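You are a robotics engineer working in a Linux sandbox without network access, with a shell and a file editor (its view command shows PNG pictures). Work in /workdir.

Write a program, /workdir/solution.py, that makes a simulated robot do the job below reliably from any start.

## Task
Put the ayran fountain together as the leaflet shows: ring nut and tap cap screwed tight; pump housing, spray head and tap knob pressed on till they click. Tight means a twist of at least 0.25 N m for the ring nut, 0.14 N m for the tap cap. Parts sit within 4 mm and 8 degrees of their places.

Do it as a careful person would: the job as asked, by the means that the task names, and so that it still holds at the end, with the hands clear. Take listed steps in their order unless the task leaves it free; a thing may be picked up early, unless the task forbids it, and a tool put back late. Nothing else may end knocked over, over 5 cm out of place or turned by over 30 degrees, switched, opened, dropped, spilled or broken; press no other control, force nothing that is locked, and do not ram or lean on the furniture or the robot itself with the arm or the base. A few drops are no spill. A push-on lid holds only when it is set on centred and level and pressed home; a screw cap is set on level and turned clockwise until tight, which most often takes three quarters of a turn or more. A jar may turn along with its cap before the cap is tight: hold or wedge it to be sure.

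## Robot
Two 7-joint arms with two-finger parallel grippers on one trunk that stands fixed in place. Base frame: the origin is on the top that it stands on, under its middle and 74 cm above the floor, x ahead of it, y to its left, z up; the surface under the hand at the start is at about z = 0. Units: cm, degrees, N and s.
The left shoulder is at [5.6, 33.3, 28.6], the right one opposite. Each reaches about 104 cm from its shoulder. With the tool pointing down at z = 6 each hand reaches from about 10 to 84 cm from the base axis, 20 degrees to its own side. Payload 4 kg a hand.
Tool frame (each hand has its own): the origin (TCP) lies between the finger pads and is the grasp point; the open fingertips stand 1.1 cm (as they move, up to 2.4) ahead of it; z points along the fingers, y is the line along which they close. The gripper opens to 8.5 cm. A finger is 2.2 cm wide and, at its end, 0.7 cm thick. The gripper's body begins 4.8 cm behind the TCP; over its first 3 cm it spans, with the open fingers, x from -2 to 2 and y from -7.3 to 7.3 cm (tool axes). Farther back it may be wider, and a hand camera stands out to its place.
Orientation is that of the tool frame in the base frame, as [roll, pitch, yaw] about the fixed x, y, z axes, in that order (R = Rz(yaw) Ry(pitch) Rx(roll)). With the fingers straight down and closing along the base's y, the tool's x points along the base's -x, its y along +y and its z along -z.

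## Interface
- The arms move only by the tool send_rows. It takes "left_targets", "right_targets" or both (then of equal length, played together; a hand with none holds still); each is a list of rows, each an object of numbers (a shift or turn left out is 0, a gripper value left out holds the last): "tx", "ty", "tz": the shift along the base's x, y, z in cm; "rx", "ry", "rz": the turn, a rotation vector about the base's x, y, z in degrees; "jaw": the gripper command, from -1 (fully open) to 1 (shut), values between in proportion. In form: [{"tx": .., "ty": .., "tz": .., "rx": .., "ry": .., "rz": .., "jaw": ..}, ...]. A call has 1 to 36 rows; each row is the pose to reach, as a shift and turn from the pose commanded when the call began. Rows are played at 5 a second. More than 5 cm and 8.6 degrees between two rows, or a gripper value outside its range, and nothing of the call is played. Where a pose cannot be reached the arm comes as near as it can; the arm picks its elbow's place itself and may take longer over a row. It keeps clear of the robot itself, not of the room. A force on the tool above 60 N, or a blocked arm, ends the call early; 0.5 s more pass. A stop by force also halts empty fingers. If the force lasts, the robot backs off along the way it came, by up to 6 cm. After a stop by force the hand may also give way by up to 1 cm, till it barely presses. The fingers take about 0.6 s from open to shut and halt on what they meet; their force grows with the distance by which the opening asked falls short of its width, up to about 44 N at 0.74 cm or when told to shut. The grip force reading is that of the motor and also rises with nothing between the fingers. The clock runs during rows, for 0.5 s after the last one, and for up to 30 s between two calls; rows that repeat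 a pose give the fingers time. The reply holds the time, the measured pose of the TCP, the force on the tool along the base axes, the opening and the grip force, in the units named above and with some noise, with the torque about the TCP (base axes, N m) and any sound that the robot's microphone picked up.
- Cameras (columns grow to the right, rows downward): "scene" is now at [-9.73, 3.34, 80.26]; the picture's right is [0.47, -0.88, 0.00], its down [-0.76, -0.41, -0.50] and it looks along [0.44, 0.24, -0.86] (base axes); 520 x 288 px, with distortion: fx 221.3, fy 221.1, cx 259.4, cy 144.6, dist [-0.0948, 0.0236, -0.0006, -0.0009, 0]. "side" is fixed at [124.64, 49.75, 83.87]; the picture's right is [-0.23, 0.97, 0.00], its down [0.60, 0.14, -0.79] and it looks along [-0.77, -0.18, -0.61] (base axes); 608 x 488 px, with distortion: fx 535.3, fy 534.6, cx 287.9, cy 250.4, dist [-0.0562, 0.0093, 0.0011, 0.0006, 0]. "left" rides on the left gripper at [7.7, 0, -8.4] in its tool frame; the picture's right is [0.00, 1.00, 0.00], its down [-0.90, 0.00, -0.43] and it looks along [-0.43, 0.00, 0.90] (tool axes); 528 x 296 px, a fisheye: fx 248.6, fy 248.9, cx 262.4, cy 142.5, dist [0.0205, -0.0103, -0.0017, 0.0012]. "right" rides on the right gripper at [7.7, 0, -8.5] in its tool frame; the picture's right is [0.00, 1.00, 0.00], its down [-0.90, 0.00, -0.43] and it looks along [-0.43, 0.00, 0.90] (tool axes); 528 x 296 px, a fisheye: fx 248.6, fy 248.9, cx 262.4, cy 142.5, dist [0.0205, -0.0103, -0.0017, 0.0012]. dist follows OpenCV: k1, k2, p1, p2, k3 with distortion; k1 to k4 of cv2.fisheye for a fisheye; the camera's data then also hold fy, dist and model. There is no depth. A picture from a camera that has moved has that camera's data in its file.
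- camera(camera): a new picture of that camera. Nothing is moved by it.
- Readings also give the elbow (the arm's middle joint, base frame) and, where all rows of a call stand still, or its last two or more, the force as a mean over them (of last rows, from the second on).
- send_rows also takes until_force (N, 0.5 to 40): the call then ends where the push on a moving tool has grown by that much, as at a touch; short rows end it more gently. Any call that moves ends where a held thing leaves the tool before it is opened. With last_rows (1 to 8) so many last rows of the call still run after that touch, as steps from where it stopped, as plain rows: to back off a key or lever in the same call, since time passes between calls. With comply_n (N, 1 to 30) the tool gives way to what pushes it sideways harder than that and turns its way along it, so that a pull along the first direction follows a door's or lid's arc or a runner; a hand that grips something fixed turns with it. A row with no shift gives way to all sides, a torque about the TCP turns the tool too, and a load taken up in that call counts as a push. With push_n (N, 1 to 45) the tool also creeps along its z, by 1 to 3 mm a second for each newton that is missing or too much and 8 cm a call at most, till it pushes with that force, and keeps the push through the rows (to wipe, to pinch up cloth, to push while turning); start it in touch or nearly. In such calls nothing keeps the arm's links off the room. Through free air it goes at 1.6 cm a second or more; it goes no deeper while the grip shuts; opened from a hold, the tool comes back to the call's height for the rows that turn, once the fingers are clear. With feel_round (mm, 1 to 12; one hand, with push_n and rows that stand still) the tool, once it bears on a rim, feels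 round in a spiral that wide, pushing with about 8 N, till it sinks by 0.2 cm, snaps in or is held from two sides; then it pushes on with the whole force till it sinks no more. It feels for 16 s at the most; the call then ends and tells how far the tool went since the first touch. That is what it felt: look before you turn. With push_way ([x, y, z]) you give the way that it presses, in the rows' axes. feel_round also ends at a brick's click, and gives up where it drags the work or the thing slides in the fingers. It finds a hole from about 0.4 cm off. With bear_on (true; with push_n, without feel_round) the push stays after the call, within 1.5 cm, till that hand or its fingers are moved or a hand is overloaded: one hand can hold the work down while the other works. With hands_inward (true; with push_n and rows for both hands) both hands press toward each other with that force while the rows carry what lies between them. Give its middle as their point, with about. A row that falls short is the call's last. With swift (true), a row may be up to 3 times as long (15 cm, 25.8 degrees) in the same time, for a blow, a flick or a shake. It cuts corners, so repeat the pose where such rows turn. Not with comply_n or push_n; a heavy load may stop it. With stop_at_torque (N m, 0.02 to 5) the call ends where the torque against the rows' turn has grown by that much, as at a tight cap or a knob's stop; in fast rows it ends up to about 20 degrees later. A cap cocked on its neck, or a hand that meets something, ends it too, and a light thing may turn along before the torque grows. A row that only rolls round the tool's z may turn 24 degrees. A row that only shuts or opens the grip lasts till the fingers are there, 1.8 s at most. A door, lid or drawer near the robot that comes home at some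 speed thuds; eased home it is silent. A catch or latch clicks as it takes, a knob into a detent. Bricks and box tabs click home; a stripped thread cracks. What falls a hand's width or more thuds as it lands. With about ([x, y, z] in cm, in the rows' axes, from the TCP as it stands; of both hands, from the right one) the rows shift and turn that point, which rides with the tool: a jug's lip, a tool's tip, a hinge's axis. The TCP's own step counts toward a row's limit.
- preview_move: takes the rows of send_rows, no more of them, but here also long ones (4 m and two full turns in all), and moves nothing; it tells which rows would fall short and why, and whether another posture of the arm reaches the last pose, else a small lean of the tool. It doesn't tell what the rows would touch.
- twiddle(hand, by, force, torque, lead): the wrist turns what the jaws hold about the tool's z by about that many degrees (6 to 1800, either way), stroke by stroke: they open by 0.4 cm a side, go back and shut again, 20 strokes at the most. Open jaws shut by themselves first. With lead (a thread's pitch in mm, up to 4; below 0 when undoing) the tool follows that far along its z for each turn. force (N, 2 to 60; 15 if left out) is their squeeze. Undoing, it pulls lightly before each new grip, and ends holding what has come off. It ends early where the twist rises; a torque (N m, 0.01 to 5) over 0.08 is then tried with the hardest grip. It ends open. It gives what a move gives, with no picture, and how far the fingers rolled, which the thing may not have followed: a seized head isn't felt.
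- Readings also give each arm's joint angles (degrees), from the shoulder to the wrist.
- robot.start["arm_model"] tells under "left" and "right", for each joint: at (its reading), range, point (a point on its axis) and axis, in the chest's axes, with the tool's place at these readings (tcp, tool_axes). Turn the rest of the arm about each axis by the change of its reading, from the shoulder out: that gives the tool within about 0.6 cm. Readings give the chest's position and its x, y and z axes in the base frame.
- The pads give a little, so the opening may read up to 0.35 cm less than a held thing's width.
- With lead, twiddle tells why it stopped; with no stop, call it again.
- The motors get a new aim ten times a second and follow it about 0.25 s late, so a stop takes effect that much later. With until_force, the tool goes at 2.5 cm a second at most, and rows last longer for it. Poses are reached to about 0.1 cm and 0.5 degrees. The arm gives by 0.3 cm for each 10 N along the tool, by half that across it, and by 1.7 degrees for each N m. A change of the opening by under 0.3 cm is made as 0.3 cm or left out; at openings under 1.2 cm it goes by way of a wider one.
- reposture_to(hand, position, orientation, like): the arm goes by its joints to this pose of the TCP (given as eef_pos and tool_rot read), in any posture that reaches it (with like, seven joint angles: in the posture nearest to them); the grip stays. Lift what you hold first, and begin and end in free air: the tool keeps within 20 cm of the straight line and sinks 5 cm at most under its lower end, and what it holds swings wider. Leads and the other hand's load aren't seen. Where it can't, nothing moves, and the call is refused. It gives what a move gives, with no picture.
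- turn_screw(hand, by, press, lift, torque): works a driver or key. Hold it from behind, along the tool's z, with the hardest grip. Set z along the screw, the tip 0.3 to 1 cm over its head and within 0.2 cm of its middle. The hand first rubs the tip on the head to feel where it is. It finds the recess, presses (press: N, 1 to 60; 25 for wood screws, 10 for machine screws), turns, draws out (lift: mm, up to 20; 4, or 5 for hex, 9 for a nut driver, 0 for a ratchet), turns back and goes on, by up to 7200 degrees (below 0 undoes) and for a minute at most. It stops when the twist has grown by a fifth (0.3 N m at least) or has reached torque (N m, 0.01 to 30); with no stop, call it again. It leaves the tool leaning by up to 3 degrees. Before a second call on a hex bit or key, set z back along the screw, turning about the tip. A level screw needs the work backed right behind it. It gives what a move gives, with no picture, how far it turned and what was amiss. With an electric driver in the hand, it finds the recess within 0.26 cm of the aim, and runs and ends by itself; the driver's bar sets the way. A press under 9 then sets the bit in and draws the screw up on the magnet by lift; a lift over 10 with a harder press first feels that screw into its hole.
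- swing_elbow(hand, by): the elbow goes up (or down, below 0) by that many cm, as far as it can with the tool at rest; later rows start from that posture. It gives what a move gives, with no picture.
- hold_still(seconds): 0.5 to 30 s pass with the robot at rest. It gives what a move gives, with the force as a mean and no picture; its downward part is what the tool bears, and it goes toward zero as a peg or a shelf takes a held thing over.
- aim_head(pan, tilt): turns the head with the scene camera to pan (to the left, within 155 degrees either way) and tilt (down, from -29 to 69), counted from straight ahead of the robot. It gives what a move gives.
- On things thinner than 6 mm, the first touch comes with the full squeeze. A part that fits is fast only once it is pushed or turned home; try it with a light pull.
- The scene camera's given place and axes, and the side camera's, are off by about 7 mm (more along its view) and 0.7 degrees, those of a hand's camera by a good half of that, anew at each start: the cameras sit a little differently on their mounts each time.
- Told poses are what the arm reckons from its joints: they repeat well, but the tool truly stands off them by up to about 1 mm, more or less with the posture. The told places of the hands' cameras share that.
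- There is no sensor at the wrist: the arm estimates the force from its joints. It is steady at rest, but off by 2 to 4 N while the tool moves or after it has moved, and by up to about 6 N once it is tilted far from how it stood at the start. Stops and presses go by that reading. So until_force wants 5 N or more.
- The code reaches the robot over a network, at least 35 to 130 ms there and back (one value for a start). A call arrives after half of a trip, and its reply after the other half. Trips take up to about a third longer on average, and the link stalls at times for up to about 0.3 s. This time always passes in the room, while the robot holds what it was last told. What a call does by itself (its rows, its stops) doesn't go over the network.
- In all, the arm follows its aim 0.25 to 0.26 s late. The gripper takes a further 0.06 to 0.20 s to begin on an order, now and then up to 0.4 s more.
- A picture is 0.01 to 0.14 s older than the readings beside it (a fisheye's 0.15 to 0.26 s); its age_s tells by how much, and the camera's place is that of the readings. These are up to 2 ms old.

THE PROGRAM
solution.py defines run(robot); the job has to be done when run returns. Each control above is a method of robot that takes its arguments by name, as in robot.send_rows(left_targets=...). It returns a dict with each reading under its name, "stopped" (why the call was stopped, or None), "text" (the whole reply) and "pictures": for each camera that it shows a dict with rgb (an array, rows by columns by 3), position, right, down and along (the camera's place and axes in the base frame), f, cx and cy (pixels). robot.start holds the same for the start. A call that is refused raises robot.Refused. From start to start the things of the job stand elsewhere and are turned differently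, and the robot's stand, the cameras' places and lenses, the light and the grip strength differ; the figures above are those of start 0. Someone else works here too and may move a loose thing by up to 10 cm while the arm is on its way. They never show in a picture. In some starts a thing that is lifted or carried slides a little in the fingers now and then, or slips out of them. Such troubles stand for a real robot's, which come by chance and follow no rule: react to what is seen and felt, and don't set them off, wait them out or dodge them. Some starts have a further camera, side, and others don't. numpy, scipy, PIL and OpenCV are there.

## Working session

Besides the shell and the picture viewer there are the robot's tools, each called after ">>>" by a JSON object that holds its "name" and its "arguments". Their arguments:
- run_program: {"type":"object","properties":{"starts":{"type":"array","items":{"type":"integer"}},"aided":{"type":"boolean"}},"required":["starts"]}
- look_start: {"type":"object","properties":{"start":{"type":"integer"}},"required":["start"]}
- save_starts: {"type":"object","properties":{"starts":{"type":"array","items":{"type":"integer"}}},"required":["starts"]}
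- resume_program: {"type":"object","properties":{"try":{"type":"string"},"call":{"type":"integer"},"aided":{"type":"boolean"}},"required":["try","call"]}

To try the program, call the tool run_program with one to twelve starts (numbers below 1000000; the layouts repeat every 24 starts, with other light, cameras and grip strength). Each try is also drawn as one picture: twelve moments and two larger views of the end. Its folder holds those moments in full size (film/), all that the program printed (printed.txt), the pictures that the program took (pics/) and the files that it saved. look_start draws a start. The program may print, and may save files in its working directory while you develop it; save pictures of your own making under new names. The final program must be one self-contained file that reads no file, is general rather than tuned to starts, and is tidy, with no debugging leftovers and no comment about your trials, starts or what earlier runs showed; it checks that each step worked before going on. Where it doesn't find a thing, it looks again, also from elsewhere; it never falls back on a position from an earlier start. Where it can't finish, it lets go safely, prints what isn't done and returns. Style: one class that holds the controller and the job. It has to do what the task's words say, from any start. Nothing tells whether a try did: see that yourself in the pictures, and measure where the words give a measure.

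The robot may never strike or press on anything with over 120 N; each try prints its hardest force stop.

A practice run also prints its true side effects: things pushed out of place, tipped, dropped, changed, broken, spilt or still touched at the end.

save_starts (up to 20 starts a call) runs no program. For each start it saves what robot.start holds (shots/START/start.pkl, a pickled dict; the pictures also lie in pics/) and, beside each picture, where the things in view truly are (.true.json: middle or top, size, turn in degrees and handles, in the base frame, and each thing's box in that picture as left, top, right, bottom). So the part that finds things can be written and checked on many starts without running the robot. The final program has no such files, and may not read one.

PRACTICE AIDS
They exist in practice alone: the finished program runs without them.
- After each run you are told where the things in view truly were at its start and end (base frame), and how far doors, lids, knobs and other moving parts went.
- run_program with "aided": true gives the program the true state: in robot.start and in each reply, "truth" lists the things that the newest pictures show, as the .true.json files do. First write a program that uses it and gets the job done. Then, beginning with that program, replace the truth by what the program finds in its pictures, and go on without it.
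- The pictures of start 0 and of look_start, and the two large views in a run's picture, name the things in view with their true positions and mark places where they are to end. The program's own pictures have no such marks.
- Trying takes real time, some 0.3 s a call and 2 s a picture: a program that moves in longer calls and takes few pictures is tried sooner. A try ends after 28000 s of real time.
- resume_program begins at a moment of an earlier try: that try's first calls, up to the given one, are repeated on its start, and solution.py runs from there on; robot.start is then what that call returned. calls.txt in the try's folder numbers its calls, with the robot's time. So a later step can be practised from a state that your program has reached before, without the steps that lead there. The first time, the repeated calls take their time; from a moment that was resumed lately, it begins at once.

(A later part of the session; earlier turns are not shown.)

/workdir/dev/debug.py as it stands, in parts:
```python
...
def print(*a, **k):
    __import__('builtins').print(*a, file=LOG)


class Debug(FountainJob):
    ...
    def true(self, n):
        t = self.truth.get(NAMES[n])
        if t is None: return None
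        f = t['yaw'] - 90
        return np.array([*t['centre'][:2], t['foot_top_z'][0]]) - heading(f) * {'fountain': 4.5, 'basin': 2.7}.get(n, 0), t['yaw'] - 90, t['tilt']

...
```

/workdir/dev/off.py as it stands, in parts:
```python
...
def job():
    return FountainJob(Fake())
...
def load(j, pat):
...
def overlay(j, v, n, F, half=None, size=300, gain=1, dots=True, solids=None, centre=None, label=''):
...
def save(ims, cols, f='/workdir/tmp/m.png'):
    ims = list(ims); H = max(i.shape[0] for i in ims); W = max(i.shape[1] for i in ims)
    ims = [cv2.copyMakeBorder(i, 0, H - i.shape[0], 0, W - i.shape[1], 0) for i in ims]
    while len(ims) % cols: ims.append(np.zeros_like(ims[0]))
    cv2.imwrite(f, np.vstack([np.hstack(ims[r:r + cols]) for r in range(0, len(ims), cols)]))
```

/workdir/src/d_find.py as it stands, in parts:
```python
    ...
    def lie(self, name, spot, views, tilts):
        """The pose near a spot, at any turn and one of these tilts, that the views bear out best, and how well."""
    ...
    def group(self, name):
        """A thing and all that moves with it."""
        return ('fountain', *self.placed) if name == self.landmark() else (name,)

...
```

```bash
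cd /workdir; for s in 255 256; do echo "#### $s"; grep -E 'DROP|RECOVERED|FAILED|SAY|righting|inspected|stopped:|Error|File| set | feel ' runs/033_start$s/log.txt | grep -v 'heard thud$' | sed 's/array//; s/  */ /g' | cut -c1-170 | head -70; done
```

```text
#### 255
DROP impeller 45 (([41.2, 57.5, -0.7]), -43.0, 150)
[115] inspected impeller p32 support 0.51 tilt 180 at [41.32 57.77 0. ] true [41.2, 57.5, 1.3] 150
[115] righting impeller 180 103 cost 5.9 [ 42. 57. 2. -210. -48. 0.] [ 39. 60. 3. -60. 28. -0.]
[169] inspected impeller p46 support 0.50 tilt 180 at [41.31 57.78 0. ] true [41.2, 57.5, 1.3] 150
[169] righting impeller 180 103 cost 5.9 [ 42. 57. 2. -210. -48. 0.] [ 39. 60. 3. -60. 28. -0.]
[223] inspected impeller p60 support 0.51 tilt 180 at [41.32 57.77 0. ] true [41.2, 57.5, 1.3] 150
[223] righting impeller 180 103 cost 5.9 [ 42. 57. 2. -210. -48. 0.] [ 39. 60. 3. -60. 28. -0.]
[277] inspected impeller p74 support 0.52 tilt 180 at [41.32 57.75 0. ] true [41.2, 57.5, 1.3] 150
[277] righting impeller 180 103 cost 5.9 [ 42. 57. 2. -210. -48. 0.] [ 39. 60. 3. -60. 28. -0.]
[331] inspected impeller p88 support 0.51 tilt 180 at [41.33 57.76 0. ] true [41.2, 57.5, 1.3] 150
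[331] righting impeller 180 103 cost 5.9 [ 42. 57. 2. -210. -48. 0.] [ 39. 60. 3. -60. 28. -0.]
[385] inspected impeller p102 support 0.51 tilt 180 at [41.32 57.77 0. ] true [41.2, 57.5, 1.3] 150
[385] righting impeller 180 103 cost 5.9 [ 42. 57. 2. -210. -48. 0.] [ 39. 60. 3. -60. 28. -0.]
[439] inspected impeller p116 support 0.50 tilt 180 at [41.32 57.74 0. ] true [41.2, 57.5, 1.3] 150
[439] righting impeller 180 103 cost 5.9 [ 42. 57. 2. -210. -48. 0.] [ 39. 60. 3. -60. 28. -0.]
[493] inspected impeller p130 support 0.53 tilt 180 at [41.33 57.76 0. ] true [41.2, 57.5, 1.3] 150
[493] righting impeller 180 103 cost 5.9 [ 42. 57. 2. -210. -48. 0.] [ 39. 60. 3. -60. 28. -0.]
[547] inspected impeller p144 support 0.52 tilt 180 at [41.31 57.76 0. ] true [41.2, 57.5, 1.3] 150
[547] SAY impeller it would not stay upright and in sight
[602] inspected impeller p157 support 0.51 tilt 180 at [41.34 57.77 0. ] true [41.2, 57.5, 1.3] 150
[602] righting impeller 180 103 cost 5.9 [ 42. 57. 2. -210. -48. 0.] [ 39. 60. 3. -60. 28. -0.]
[656] inspected impeller p171 support 0.50 tilt 180 at [41.31 57.75 0. ] true [41.2, 57.5, 1.3] 150
[656] righting impeller 180 103 cost 5.9 [ 42. 57. 2. -210. -48. 0.] [ 39. 60. 3. -60. 28. -0.]
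[710] inspected impeller p185 support 0.49 tilt 180 at [41.31 57.75 0. ] true [41.2, 57.5, 1.3] 150
[710] righting impeller 180 103 cost 5.9 [ 42. 57. 2. -210. -48. 0.] [ 39. 60. 3. -60. 28. -0.]
[764] inspected impeller p199 support 0.49 tilt 180 at [41.33 57.77 0. ] true [41.2, 57.5, 1.3] 150
[764] righting impeller 180 103 cost 5.9 [ 42. 57. 2. -210. -48. 0.] [ 39. 60. 3. -60. 28. -0.]
[818] inspected impeller p213 support 0.49 tilt 180 at [41.32 57.78 0. ] true [41.2, 57.5, 1.3] 150
[818] righting impeller 180 103 cost 5.9 [ 42. 57. 2. -210. -48. 0.] [ 39. 60. 3. -60. 28. -0.]
[872] inspected impeller p227 support 0.52 tilt 180 at [41.32 57.76 0. ] true [41.2, 57.5, 1.3] 150
[872] righting impeller 180 103 cost 5.9 [ 42. 57. 2. -210. -48. 0.] [ 39. 60. 3. -60. 28. -0.]
[926] inspected impeller p241 support 0.49 tilt 180 at [41.31 57.77 0. ] true [41.2, 57.5, 1.3] 150
[926] righting impeller 180 103 cost 5.9 [ 42. 57. 2. -210. -48. 0.] [ 39. 60. 3. -60. 28. -0.]
[980] inspected impeller p255 support 0.49 tilt 180 at [41.3 57.76 0. ] true [41.2, 57.5, 1.3] 150
[980] righting impeller 180 103 cost 5.9 [ 42. 57. 2. -210. -48. 0.] [ 39. 60. 3. -60. 28. -0.]
[1034] inspected impeller p269 support 0.48 tilt 180 at [41.31 57.78 0. ] true [41.2, 57.5, 1.3] 150
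[1034] SAY impeller it would not stay upright and in sight
[1089] inspected impeller p282 support 0.52 tilt 180 at [41.34 57.76 0. ] true [41.2, 57.5, 1.3] 150
[1089] righting impeller 180 103 cost 5.9 [ 42. 57. 2. -210. -48. 0.] [ 39. 60. 3. -60. 28. -0.]
[1143] inspected impeller p296 support 0.50 tilt 180 at [41.31 57.74 0. ] true [41.2, 57.5, 1.3] 150
[1143] righting impeller 180 103 cost 5.9 [ 42. 57. 2. -210. -48. 0.] [ 39. 60. 3. -60. 28. -0.]
[1197] inspected impeller p310 support 0.51 tilt 180 at [41.31 57.75 0. ] true [41.2, 57.5, 1.3] 150
[1197] righting impeller 180 103 cost 5.9 [ 42. 57. 2. -210. -48. 0.] [ 39. 60. 3. -60. 28. -0.]
[1251] inspected impeller p324 support 0.51 tilt 180 at [41.32 57.76 0. ] true [41.2, 57.5, 1.3] 150
[1251] righting impeller 180 103 cost 5.9 [ 42. 57. 2. -210. -48. 0.] [ 39. 60. 3. -60. 28. -0.]
[1305] inspected impeller p338 support 0.52 tilt 180 at [41.32 57.76 0. ] true [41.2, 57.5, 1.3] 150
[1305] righting impeller 180 103 cost 5.9 [ 42. 57. 2. -210. -48. 0.] [ 39. 60. 3. -60. 28. -0.]
[1359] inspected impeller p352 support 0.51 tilt 180 at [41.31 57.77 0. ] true [41.2, 57.5, 1.3] 150
[1359] righting impeller 180 103 cost 5.9 [ 42. 57. 2. -210. -48. 0.] [ 39. 60. 3. -60. 28. -0.]
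[1413] inspected impeller p366 support 0.51 tilt 180 at [41.34 57.77 0. ] true [41.2, 57.5, 1.3] 150
[1413] righting impeller 180 103 cost 5.9 [ 42. 57. 2. -210. -48. 0.] [ 39. 60. 3. -60. 28. -0.]
[1467] inspected impeller p380 support 0.50 tilt 180 at [41.31 57.75 0. ] true [41.2, 57.5, 1.3] 150
[1467] righting impeller 180 103 cost 5.9 [ 42. 57. 2. -210. -48. 0.] [ 39. 60. 3. -60. 28. -0.]
[1521] inspected impeller p394 support 0.52 tilt 180 at [41.33 57.75 0. ] true [41.2, 57.5, 1.3] 150
[1521] SAY impeller it would not stay upright and in sight
FAILED impeller (([41.2, 57.5, -0.7]), -43.0, 150)
DROP housing 62 (([45.6, 66.2, 0. ]), -79.0, 0)
[1564] inspected housing p404 support 0.88 tilt 0 at [45.7 66.29 0. ] true [45.6, 66.2, 2.6] 0
[1581] set housing -0.01 true (([45.6, 66.4, 0. ]), -79.0, 0)
RECOVERED housing (([45.6, 66.4, 0. ]), -79.0, 0)
DROP housing 55 (([40.3, 72. , 0. ]), 50.0, 0)
[1624] inspected housing p420 support 0.92 tilt 0 at [40.42 72.08 0. ] true [40.3, 72.0, 2.6] 0
[1641] set housing -0.02 true (([40.3, 72. , 0. ]), 50.0, 0)
RECOVERED housing (([40.3, 72. , 0. ]), 51.0, 0)
DROP head 55 (([17.2, 80.5, 0. ]), -112.0, 180)
[1712] SAY head the head is nowhere to be seen
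[1762] SAY head the head is nowhere to be seen
[1812] SAY head the head is nowhere to be seen
FAILED head (([17.2, 80.5, 0. ]), -112.0, 180)
DROP cap 55 (([46.4, 72.6, 0. ]), -228.0, 0)
#### 256
DROP impeller 45 (([50.2, 64.9, 0. ]), 20.0, 0)
[83] inspected impeller p24 support 0.85 tilt 0 at [50.28 64.86 0. ] true [50.2, 64.9, 0.9] 0
[101] set impeller 0.01 true (([50.3, 65. , 0. ]), 19.0, 0)
RECOVERED impeller (([50.3, 65. , 0. ]), 20.0, 0)
DROP impeller 45 (([53., 72., 0.]), 39.0, 0)
[144] inspected impeller p40 support 0.85 tilt 0 at [53.05 71.95 0. ] true [53.0, 72.0, 0.9] 0
[162] set impeller 0.0 true (([53.1, 72.1, 0. ]), 39.0, 0)
RECOVERED impeller (([53.1, 72.1, 0. ]), 39.0, 0)
DROP housing 62 (([36.9, 80.5, -0.5]), 49.0, 25)
[204] inspected housing p56 support 0.38 tilt 123 at [36.47 80.36 0. ] true [36.9, 80.5, 3.5] 25
[213] inspected housing p58 support 0.04 tilt 90 at [-3.68 79.27 0. ] true [36.9, 80.5, 3.5] 25
[217] inspected housing p60 support 0.07 tilt 90 at [-3.31 55.53 0. ] true [36.9, 80.5, 3.5] 25
[255] inspected housing p71 support 0.39 tilt 123 at [36.47 80.38 0. ] true [36.9, 80.5, 3.5] 25
[257] send_rows stopped: stopped in row 15 (left hand): the force on the tool passed its limit at 100 N (the readings are from after the stop); the commanded pose is now 
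[257] SAY housing the left hand did not get where it was sent
[269] inspected housing p75 support 0.14 tilt 90 at [22.99 14.21 0. ] true [36.9, 80.5, 3.5] 25
[271] SAY housing the left hand did not get where it was sent
[273] SAY housing the left hand did not get where it was sent
FAILED housing (([36.9, 80.5, -0.5]), 49.0, 25)
 File "solution.py", line 1302, in run
 File "solution.py", line 1337, in go
 else: print('FAILED', n, j.true(n)); j.free_hands(); break
 File "solution.py", line 1149, in free_hands
 File "solution.py", line 1010, in open_and_rise
 File "solution.py", line 672, in glide
 File "solution.py", line 667, in follow
 raise RuntimeError(f'the {side} hand did not get where it was sent')
RuntimeError: the left hand did not get where it was sent
```

```bash
cd /workdir; grep -n -B8 -A2 'at 100 N' runs/033_start256/log.txt | cut -c1-260; echo; grep -n -B6 -A1 'passed its limit' runs/033_start257/log.txt runs/033_start255/log.txt runs/033_start260/log.txt -h | cut -c1-200
```

```text
212-[255]    cand housing [52.8 17.6] 0.22 0.38
213-[255]       lie [(123, np.float64(0.31), -56), (123, np.float64(0.3), -58), (123, np.float64(0.3), -59), (123, np.float64(0.2), -76)]
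214-[255]    cand housing [52.8 62.8] 0.22 0.31
215-[255]       lie [(123, np.float64(0.19), -81), (123, np.float64(0.19), -81), (90, np.float64(0.15), -88), (90, np.float64(0.13), -93)]
216-[255]    cand housing [48.8 34.4] 0.21 0.19
217-[255]       lie [(123, np.float64(0.28), -70), (180, np.float64(0.21), -73), (123, np.float64(0.2), -91), (123, np.float64(0.19), -92)]
218-[255]    cand housing [52.4 77.2] 0.21 0.28
219-[255] travel left [ -0.3  54.9  14.2 -90.    0.    0. ] cost 72 gap 2.1
220:[257] send_rows stopped: stopped in row 15 (left hand): the force on the tool passed its limit at 100 N (the readings are from after the stop); the commanded pose is now the measured one | heard None
221-[257] SAY housing the left hand did not get where it was sent
222-[259] travel left [ -0.3  48.9  36.  -90.    0.    0. ] cost 7 gap 7.6

169-[236]    cand housing [61.6 92. ] 0.22 0.46
170-[236]       lie [(90, np.float64(0.33), -16), (90, np.float64(0.32), -17), (123, np.float64(0.15), -20), (90, np.float64(0.18), -21)]
171-[236]    cand housing [53.6 39.6] 0.21 0.33
172-[236]       lie [(123, np.float64(0.53), -1), (123, np.float64(0.51), -3), (123, np.float64(0.42), -8), (90, np.float64(0.41), -9)]
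173-[236]    cand housing [59.2 19.6] 0.2 0.53
174-[236] travel left [ -5.1  56.4  13.4 -90.    0.    0. ] cost 56 gap 3.0
175:[238] send_rows stopped: stopped in row 13 (left hand): the force on the tool passed its limit at 77 N (the readings are from after the stop); the commanded pose is now the measured one | heard No
176-[238] SAY housing the left hand did not get where it was sent
--
787-[1173]       lie [(90, np.float64(0.63), 7), (90, np.float64(0.63), 7), (90, np.float64(0.63), 7), (90, np.float64(0.36), -18)]
788-[1173]    cand piston [34.4 48. ] 0.5 0.63
789-[1173]    cand piston [34.4 14. ] 0.46 0.0
790-[1173]       lie [(90, np.float64(0.58), 1), (90, np.float64(0.57), 1), (90, np.float64(0.52), -1), (90, np.float64(0.49), -2)]
791-[1173]    cand piston [-2.  63.2] 0.41 0.58
792-[1173] travel left [ -4.4  76.5   9.4 -90.    0.    0. ] cost 97 gap 0.8
793:[1175] send_rows stopped: stopped in row 13 (left hand): the force on the tool passed its limit at 102 N (the readings are from after the stop); the commanded pose is now the measured one | heard 
794-[1175] SAY piston the left hand did not get where it was sent
--
980-[1375] travel left [-6.2 48.2 21.4 90.   0.   0. ] cost 34 gap 5.0
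981-[1378]       lie [(90, np.float64(0.36), -28), (90, np.float64(0.36), -28), (90, np.float64(0.3), -36), (90, np.float64(0.21), -49)]
982-[1378] inspected piston p377 support 0.36 tilt 90 at [-8.61 46.51  0.  ] true [39.5, 71.3, 0.7] 90
983-[1378]       lie [(90, np.float64(0.33), -4), (90, np.float64(0.42), -4), (90, np.float64(0.34), -5), (90, np.float64(0.17), -13)]
984-[1378]    cand piston [20.8 99.2] 0.37 0.33
985-[1378] travel left [ -4.7  56.3   9.4 -90.    0.    0. ] cost 64 gap 1.0
986:[1380] send_rows stopped: stopped in row 13 (left hand): the force on the tool passed its limit at 125 N (the readings are from after the stop); the commanded pose is now the measured one | heard 
987-[1380] SAY piston the left hand did not get where it was sent
--
1134-[2450]       lie [(90, np.float64(0.29), -10), (90, np.float64(0.27), -11), (90, np.float64(0.23), -12), (90, np.float64(0.24), -12)]
1135-[2450]    cand piston [22. 70.] 0.42 0.29
1136-[2450]       lie [(90, np.float64(0.28), -5), (90, np.float64(0.24), -9), (90, np.float64(0.23), -10), (90, np.float64(0.19), -14)]
1137-[2450]    cand piston [-4.8 84.4] 0.39 0.28
1138-[2450] travel left [ -8.   38.7  21.4 -90.    0.    0. ] cost 79 gap 1.0
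1139-[2453] travel left [-8.  38.7 21.4 90.   0.   0. ] cost 61 gap 1.0
1140:[2454] send_rows stopped: stopped in row 12 (left hand): the force on the tool passed its limit at 67 N (the readings are from after the stop); the commanded pose is now the measured one | heard 
1141-[2454] SAY piston the left hand did not get where it was sent
--
183-[311]    cand housing [28.8 10. ] 0.21 0.0
184-[311]       lie [(90, np.float64(0.24), -21), (90, np.float64(0.23), -25), (90, np.float64(0.2), -28), (90, np.float64(0.22), -29)]
185-[311]    cand housing [40.4 77.6] 0.2 0.24
186-[311]       lie [(90, np.float64(0.29), -18), (90, np.float64(0.29), -18), (90, np.float64(0.24), -24), (123, np.float64(0.14), -26)]
187-[311]    cand housing [43.2 79.2] 0.2 0.29
188-[311] travel left [ -7.   56.7  13.4 -90.    0.    0. ] cost 58 gap 3.0
189:[313] send_rows stopped: stopped in row 9 (left hand): the force on the tool passed its limit at 60 N (the readings are from after the stop); the commanded pose is now the measured one | heard Non
190-[313] SAY housing the left hand did not get where it was sent
```

```bash
cd /workdir; cat > dev/xs.sh <<'EOF'
for d in /workdir/runs/$1*; do echo "#### ${d##*_}"; grep -E 'DROP|RECOVERED|FAILED|SAY|righting|inspected|stopped:|Error| feel ' $d/log.txt | grep -v 'None | heard' | sed 's/array//; s/  */ /g; s/\[ /[/g; s/\. / /g; s/inspected/insp/; s/support /s/' | cut -c1-130 | python -c "
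import sys,re
seen={}
for l in sys.stdin:
    k=re.sub(r'[-\d.]+',lambda m: '' if '.' in m.group(0) else m.group(0),re.sub(r'^\[\d+\]|p\d+','',l))[:60]
    seen[k]=seen.get(k,0)+1
    if seen[k]<=${2:-1} or 'DROP' in l or 'RECOV' in l: print(l,end='')
"; done
EOF
chmod +x dev/xs.sh; dev/xs.sh 033_start255 | tail -n +14; dev/xs.sh 033_start257; dev/xs.sh 033_start260
```

```text
FAILED head (([17.2, 80.5, 0 ]), -112.0, 180)
DROP cap 55 (([46.4, 72.6, 0 ]), -228.0, 0)
[1856] insp cap p489 s0.98 tilt 0 at [46.48 72.69 0 ] true [46.4, 72.6, 0.8] 0
RECOVERED cap (([46.4, 72.7, 0 ]), -229.0, 0)
DROP cap 45 (([45.9, 75.2, 0 ]), -146.0, 0)
RECOVERED cap (([45.9, 75.3, 0 ]), -146.0, 0)
DROP knob 45 (([32.8, 85.1, -0.3]), -218.0, 90)
[1957] insp knob p518 s0.82 tilt 90 at [32.86 85.19 0 ] true [32.8, 85.1, 1.2] 90
[1957] righting knob 90 0 cost 0.3 [34 84 3 -38 45 -0.] [39 80 3 -30 -45 0.]
[1989] insp knob p527 s0.98 tilt 0 at [40.45 79.71 0 ] true [40.3, 79.6, 1.2] 0
RECOVERED knob (([40.4, 79.7, 0 ]), 77.0, 0)
DROP riser 45 (([33.9, 49.3, -1 ]), -65.0, 94)
[2042] insp riser p543 s0.13 tilt 0 at [26.33 45 0.5 ] true [33.9, 49.3, 1.2] 94
[2055] insp riser p546 s0.45 tilt 94 at [33.56 49.04 0 ] true [33.9, 49.3, 1.2] 94
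[2055] righting riser 94 94 cost 4.7 [32 53 3 -61 -10 0.] [42 64 3 -150 -10 0.]
[2088] insp riser p556 s0.07 tilt 0 at [26.92 45.12 0.5 ] true [38.5, 60.9, 1.2] 94
[2114] righting riser 94 0 cost 30.7 [43 64 3 -148 -34 0.] [27 44 10 -30 60 -0.]
[2130] feel riser 2.810382124851179
[2131] send_rows stopped: stopped in row 2 (left hand): it sank and bears again, or is held from two sides; the commanded pose is 
[2156] insp riser p572 s0.20 tilt 94 at [38.62 76.11 0 ] true [25.7, 44.7, 5.8] 0
[2217] SAY riser the riser is nowhere to be seen
[2239] insp riser p595 s0.20 tilt 94 at [38.86 75.98 -0 ] true [25.7, 44.7, 5.8] 0
FAILED riser (([25.7, 44.7, 0.5]), 44.0, 0)
DROP piston 55 (([36.6, 50.7, -0.3]), -220.0, 90)
[2419] insp piston p646 s0.21 tilt 0 at [22.76 49.62 0.5 ] true [36.6, 50.7, 0.7] 90
[2432] insp piston p649 s0.10 tilt 90 at [39.38 74.95 0 ] true [36.6, 50.7, 0.7] 90
[2438] send_rows stopped: stopped in row 14 (left hand): the arm was blocked; the commanded pose is now the measured one | heard N
[2438] SAY piston the left hand did not get where it was sent
[2454] send_rows stopped: stopped in row 12 (left hand): the force on the tool passed its limit at 67 N (the readings are from aft
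FAILED piston (([36.6, 50.7, -0.3]), -220.0, 90)
#### start257
DROP impeller 45 (([36 , 67.3, -0.3]), -209.0, 103)
[85] insp impeller p24 s0.73 tilt 103 at [35.99 67.29 0 ] true [36.0, 67.3, 1.8] 103
[85] righting impeller 103 20 cost 44.0 [35 68 3 -209 41 -0.] [38 62 3 -270 -42 0.]
[89] SAY impeller the fingers met something on their way to it
[113] insp impeller p30 s0.73 tilt 103 at [36 67.28 0 ] true [36.0, 67.3, 1.8] 103
[113] righting impeller 103 20 cost 42.8 [35 68 3 -209 42 0.] [38 62 3 -270 -42 0.]
[141] insp impeller p36 s0.74 tilt 103 at [35.99 67.29 -0 ] true [36.0, 67.3, 1.8] 103
FAILED impeller (([36 , 67.3, -0.3]), -209.0, 103)
DROP housing 45 (([45 , 66.2, 0 ]), -111.0, 0)
[191] insp housing p48 s0.89 tilt 0 at [44.9 66.18 0 ] true [45.0, 66.2, 2.6] 0
RECOVERED housing (([45 , 66.2, 0 ]), -111.0, 0)
DROP housing 45 (([48.7, 63.7, -0.4]), -155.0, 24)
[238] send_rows stopped: stopped in row 13 (left hand): the force on the tool passed its limit at 77 N (the readings are from afte
[238] SAY housing the left hand did not get where it was sent
[244] insp housing p62 s0.00 tilt 123 at [-7.99 34.29 0 ] true [48.7, 63.7, 3.5] 24
[251] insp housing p65 s0.26 tilt 90 at [-6.24 44.63 0 ] true [48.7, 63.7, 3.5] 24
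[321] SAY housing the housing is nowhere to be seen
FAILED housing (([48.7, 63.7, -0.4]), -155.0, 24)
[323] SAY head: the left hand did not get where it was sent
DROP head 45 (([35.5, 73.7, 0 ]), -193.0, 180)
[360] insp head p95 s0.82 tilt 180 at [35.44 73.7 0 ] true [35.5, 73.7, 1.4] 180
[360] righting head 180 90 cost 4.4 [35 75 3 -60 -45 0.] [31 77 3 -30 45 -0.]
[392] insp head p103 s0.80 tilt 90 at [30.21 77.84 0 ] true [30.3, 77.8, 2.0] 90
[392] righting head 90 20 cost 1.0 [30 78 3 -210 25 0.] [31 77 3 -180 -45 0.]
[423] insp head p112 s0.92 tilt 0 at [31.18 77.62 0 ] true [31.2, 77.7, 1.4] 0
RECOVERED head (([31.2, 77.7, 0 ]), -214.0, 0)
DROP cap 55 (([52 , 72.5, 0 ]), 56.0, 0)
[476] insp cap p127 s0.97 tilt 0 at [51.97 72.48 0 ] true [52.0, 72.5, 0.8] 0
RECOVERED cap (([52.1, 72.6, 0 ]), 55.0, 0)
DROP cap 55 (([50.1, 73.9, -0.5]), -99.0, 132)
[550] insp cap p149 s0.32 tilt 90 at [-5.73 98.26 0 ] true [50.1, 73.9, 1.7] 132
[554] insp cap p151 s0.08 tilt 0 at [-5.91 82.01 0 ] true [50.1, 73.9, 1.7] 132
[572] SAY cap the cap is nowhere to be seen
FAILED cap (([50.1, 73.9, -0.5]), -99.0, 132)
[678] SAY knob: the fingers did not close on it
[695] SAY knob: it is not between the fingers
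DROP riser 55 (([32.7, 54.7, -1 ]), -71.0, 80)
[774] insp riser p216 s0.14 tilt 0 at [26.31 45.25 0.5 ] true [32.7, 54.7, 1.6] 80
[782] insp riser p218 s0.23 tilt 94 at [20.16 -4.58 0 ] true [32.7, 54.7, 1.6] 80
[882] insp riser p245 s0.38 tilt 94 at [32.47 54.14 -0 ] true [32.7, 54.7, 1.6] 80
[882] SAY riser the riser is nowhere to be seen
FAILED riser (([32.7, 54.7, -1 ]), -71.0, 80)
DROP piston 62 (([36.3, 46.2, -0.3]), -232.0, 75)
[1160] insp piston p319 s0.55 tilt 90 at [36.07 45.83 0 ] true [36.3, 46.2, 1.7] 75
[1160] righting piston 90 90 cost 11.2 [38 44 3 -228 20 0.] [41 71 3 -180 20 0.]
[1166] SAY piston it is not between the fingers
[1175] SAY piston the left hand did not get where it was sent
[1189] insp piston p327 s0.19 tilt 0 at [26.3 44.67 0.5 ] true [36.3, 46.1, 1.7] 75
[1275] righting piston 90 90 cost 11.6 [37 45 3 -48 20 0.] [38 73 3 -240 20 0.]
[1337] righting piston 90 90 cost 9.8 [37 45 3 -222 20 0.] [41 71 3 -180 20 0.]
[1342] righting piston 90 90 cost 10.9 [38 45 3 -222 20 0.] [41 71 3 -180 20 0.]
[1378] insp piston p377 s0.36 tilt 90 at [-8.61 46.51 0 ] true [39.5, 71.3, 0.7] 90
FAILED piston (([39.5, 71.3, -0.3]), -180.0, 90)
#### start260
DROP impeller 55 (([45.9, 60 , 0 ]), -212.0, 0)
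[82] insp impeller p24 s0.87 tilt 0 at [45.83 60.12 0 ] true [45.9, 60.0, 0.9] 0
RECOVERED impeller (([45.9, 60.1, 0 ]), -212.0, 0)
DROP impeller 62 (([46.8, 57 , -0.1]), -251.0, 10)
[177] SAY impeller the impeller is nowhere to be seen
FAILED impeller (([46.8, 57 , -0.1]), -251.0, 10)
DROP housing 62 (([27.4, 74.7, -0.3]), -265.0, 30)
[311] insp housing p94 s0.41 tilt 180 at [27.09 74.82 0 ] true [27.4, 74.7, 3.6] 30
[311] insp housing p94 s0.00 tilt 90 at [4.37 23.61 0 ] true [27.4, 74.7, 3.6] 30
[313] send_rows stopped: stopped in row 9 (left hand): the force on the tool passed its limit at 60 N (the readings are from after
[313] SAY housing the left hand did not get where it was sent
[324] insp housing p97 s0.22 tilt 90 at [-6.75 40.18 -0 ] true [27.4, 74.7, 3.6] 30
[326] SAY housing row 1 steps farther than a row can; nothing moved
FAILED housing (([27.4, 74.7, -0.3]), -265.0, 30)
[334] SAY head: the left hand did not get where it was sent
DROP head 45 (([31.7, 68.7, 0 ]), 80.0, 0)
[371] insp head p107 s0.89 tilt 0 at [31.62 68.82 0 ] true [31.7, 68.7, 1.4] 0
RECOVERED head (([31.6, 68.8, 0 ]), 80.0, 0)
DROP head 62 (([28.8, 69.9, 0 ]), -190.0, 0)
RECOVERED head (([28.7, 70 , 0 ]), -190.0, 0)
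DROP cap 62 (([51.5, 62.4, 0 ]), -253.0, 180)
[486] insp cap p138 s0.83 tilt 180 at [51.47 62.46 0 ] true [51.5, 62.4, 0.8] 180
[486] righting cap 180 90 cost 6.4 [51 63 3 -90 -36 0.] [47 70 2 -240 54 0.]
[532] insp cap p148 s0.78 tilt 90 at [47.66 68.02 0 ] true [47.7, 67.9, 1.7] 90
[532] righting cap 90 0 cost 0.2 [49 67 3 -240 -40 0.] [47 69 3 -240 50 -0.]
[577] insp cap p158 s0.97 tilt 0 at [47.9 68.3 0 ] true [47.9, 68.2, 0.8] 0
RECOVERED cap (([47.9, 68.3, 0 ]), -70.0, 0)
DROP knob 45 (([46.1, 72.6, 0 ]), -209.0, 180)
[630] insp knob p173 s0.85 tilt 180 at [46.04 72.7 0 ] true [46.1, 72.6, 1.2] 180
[630] righting knob 180 90 cost 4.3 [45 74 3 -240 50 -0.] [45 73 3 -270 -40 0.]
[660] insp knob p182 s0.72 tilt 90 at [44.85 74.89 0 ] true [44.9, 74.8, 1.2] 90
[660] righting knob 90 0 cost 1.0 [45 76 3 -89 -25 -0.] [46 73 2 -60 65 -0.]
[697] insp knob p191 s1.00 tilt 0 at [45.01 74.9 0 ] true [45.0, 74.8, 1.2] 0
[713] send_rows stopped: stopped in row 4 (left hand): the held thing left the tool; the commanded pose is now the measured one | 
[713] SAY knob it slipped out of the fingers
[743] feel knob 0.4199999999999995
RECOVERED knob (([45.6, 74.8, 0 ]), 74.0, 0)
DROP riser 45 (([30.4, 53.1, -0.8]), -246.0, 102)
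[783] insp riser p215 s0.11 tilt 0 at [23.29 41.97 0.5 ] true [30.4, 53.1, 1.8] 102
[790] insp riser p217 s0.10 tilt 94 at [-7.26 82.64 0 ] true [30.4, 53.1, 1.8] 102
[806] insp riser p222 s0.24 tilt 94 at [25.18 77.04 -0 ] true [30.4, 53.1, 1.8] 102
[874] SAY riser the riser is nowhere to be seen
FAILED riser (([30.4, 53.1, -0.8]), -246.0, 102)
DROP piston 55 (([26.4, 46.6, -0.1]), -73.0, 90)
[1109] insp piston p316 s0.66 tilt 90 at [26.18 47.23 0 ] true [26.4, 46.6, 0.7] 90
[1109] righting piston 90 90 cost 277.9 [26 47 3 -253 20 0.] [38 64 3 -180 20 0.]
[1111] righting piston 90 90 cost 284.2 [27 46 3 -253 20 0.] [38 64 3 -180 20 0.]
[1115] SAY piston the fingers met something on their way to it
[1148] insp piston p327 s0.22 tilt 90 at [28.9 72.61 -0 ] true [26.4, 46.6, 0.7] 90
[1210] righting piston 90 90 cost 16.9 [19 82 3 -108 -10 0.] [38 64 3 -60 -10 0.]
[1224] insp piston p349 s0.18 tilt 0 at [25.48 43.61 0.5 ] true [26.4, 46.6, 0.7] 90
[1238] SAY piston row 1 steps farther than a row can; nothing moved
FAILED piston (([26.4, 46.6, -0.1]), -73.0, 90)
```

```bash
cd /workdir/dev; python - <<'EOF'
import json,glob,numpy as np
xs=[];ys=[];L=[]
for k in range(24):
    T={}
    for f in glob.glob(f'/workdir/shots/{k}/pics/*.true.json'):
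        for t in json.load(open(f))['things']: T[t['name']]=t
    P=np.array([t['centre'] for n,t in T.items() if n!='leaflet'])
    print(k,P[:,0].min(),P[:,0].max(),P[:,1].min(),P[:,1].max(),T['leaflet']['centre'][:2] if 'leaflet' in T else '', T['leaflet']['size'] if k==0 else '',end=' | ' if k%2==0 else '\n')
EOF
cat > ins.py <<'EOF'
from off import *
import re
def cases(pat='033*'):
    out=[]
    for run in sorted(glob.glob('/workdir/runs/'+pat)):
        log=open(run+'/log.txt').read(); run=run.split('/')[-1]; seen=set()
        for n,k,s,tl,at,tr,tt in re.findall(r'inspected (\w+) p(\d+) support ([\d.]+) tilt (\d+) at \[([^\]]*)\] true \[([^\]]*)\] (\d+)',log):
            at=np.array(at.split(),float); tr=np.array(tr.split(','),float); key=(n,tuple(tr.round()),tuple((at/3).round()))
            if key in seen: continue
            seen.add(key); out.append((run,n,int(k),at,tr,int(tt),float(s)))
    return out
def views(j,run,k):
    vs=[v for q in (k-2,k-1,k) for v in load(j,f'{run}/p{q:03d}_')]
    vs=[v for v in vs if np.linalg.norm((v.hand-vs[-1].hand)[:2,3])<0.5]
    j.things=dict(vs[-1].d['things']); j.table=vs[-1].d['table']; return vs
if __name__=='__main__':
    ims=[]
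    for run,n,k,at,tr,tt,s in cases():
        if n=='riser' and np.linalg.norm((at-tr)[:2])<3:
            j=job(); vs=views(j,run,k); F,s=j.lie(n,at,vs,(94,))
            for v in vs: ims.append(overlay(j,v,n,F,size=330,label=f'{run[-3:]} {tt} {s:.2f}'))
    save(ims[:9],3)
EOF
python ins.py
```

```text
0 22.2 52.0 -4.9 78.5 [-0.2, 61.8] [42.0, 19.3, 26.5] | 1 23.8 50.1 -4.7 78.9 [2.4, 62.1] 
2 24.6 50.7 -2.5 76.5   | 3 25.4 50.5 -4.7 76.2 [3.8, 61.2] 
4 25.0 49.9 -5.5 81.2 [3.2, 63.2]  | 5 28.0 51.1 -4.7 77.7 [4.5, 64.0] 
6 6.1 41.3 -24.4 55.3   | 7 26.9 50.8 -1.9 81.1 [8.8, 62.4] 
8 22.8 49.4 -5.2 78.8   | 9 26.4 51.4 -3.4 79.7 [10.6, 64.1] 
10 28.2 49.1 -2.3 78.6   | 11 24.0 52.0 -2.9 79.9  
12 25.9 49.9 -3.1 75.8   | 13 24.9 49.5 -4.8 76.6 [7.4, 67.3] 
14 26.4 50.8 0.1 81.1 [5.5, 64.8]  | 15 22.8 50.5 -3.3 79.4 [0.8, 63.6] 
16 27.3 52.6 -3.3 78.7 [9.9, 68.6]  | 17 23.9 52.4 -1.8 77.4  
18 29.3 51.1 -6.0 75.4   | 19 23.5 50.8 -2.6 74.6 [7.1, 68.0] 
20 22.0 49.6 -5.4 74.6 [1.0, 64.9]  | 21 24.3 51.8 -3.9 75.0  
22 24.6 49.1 -5.6 80.6 [8.1, 62.4]  | 23 27.8 50.4 -2.2 77.4  
```

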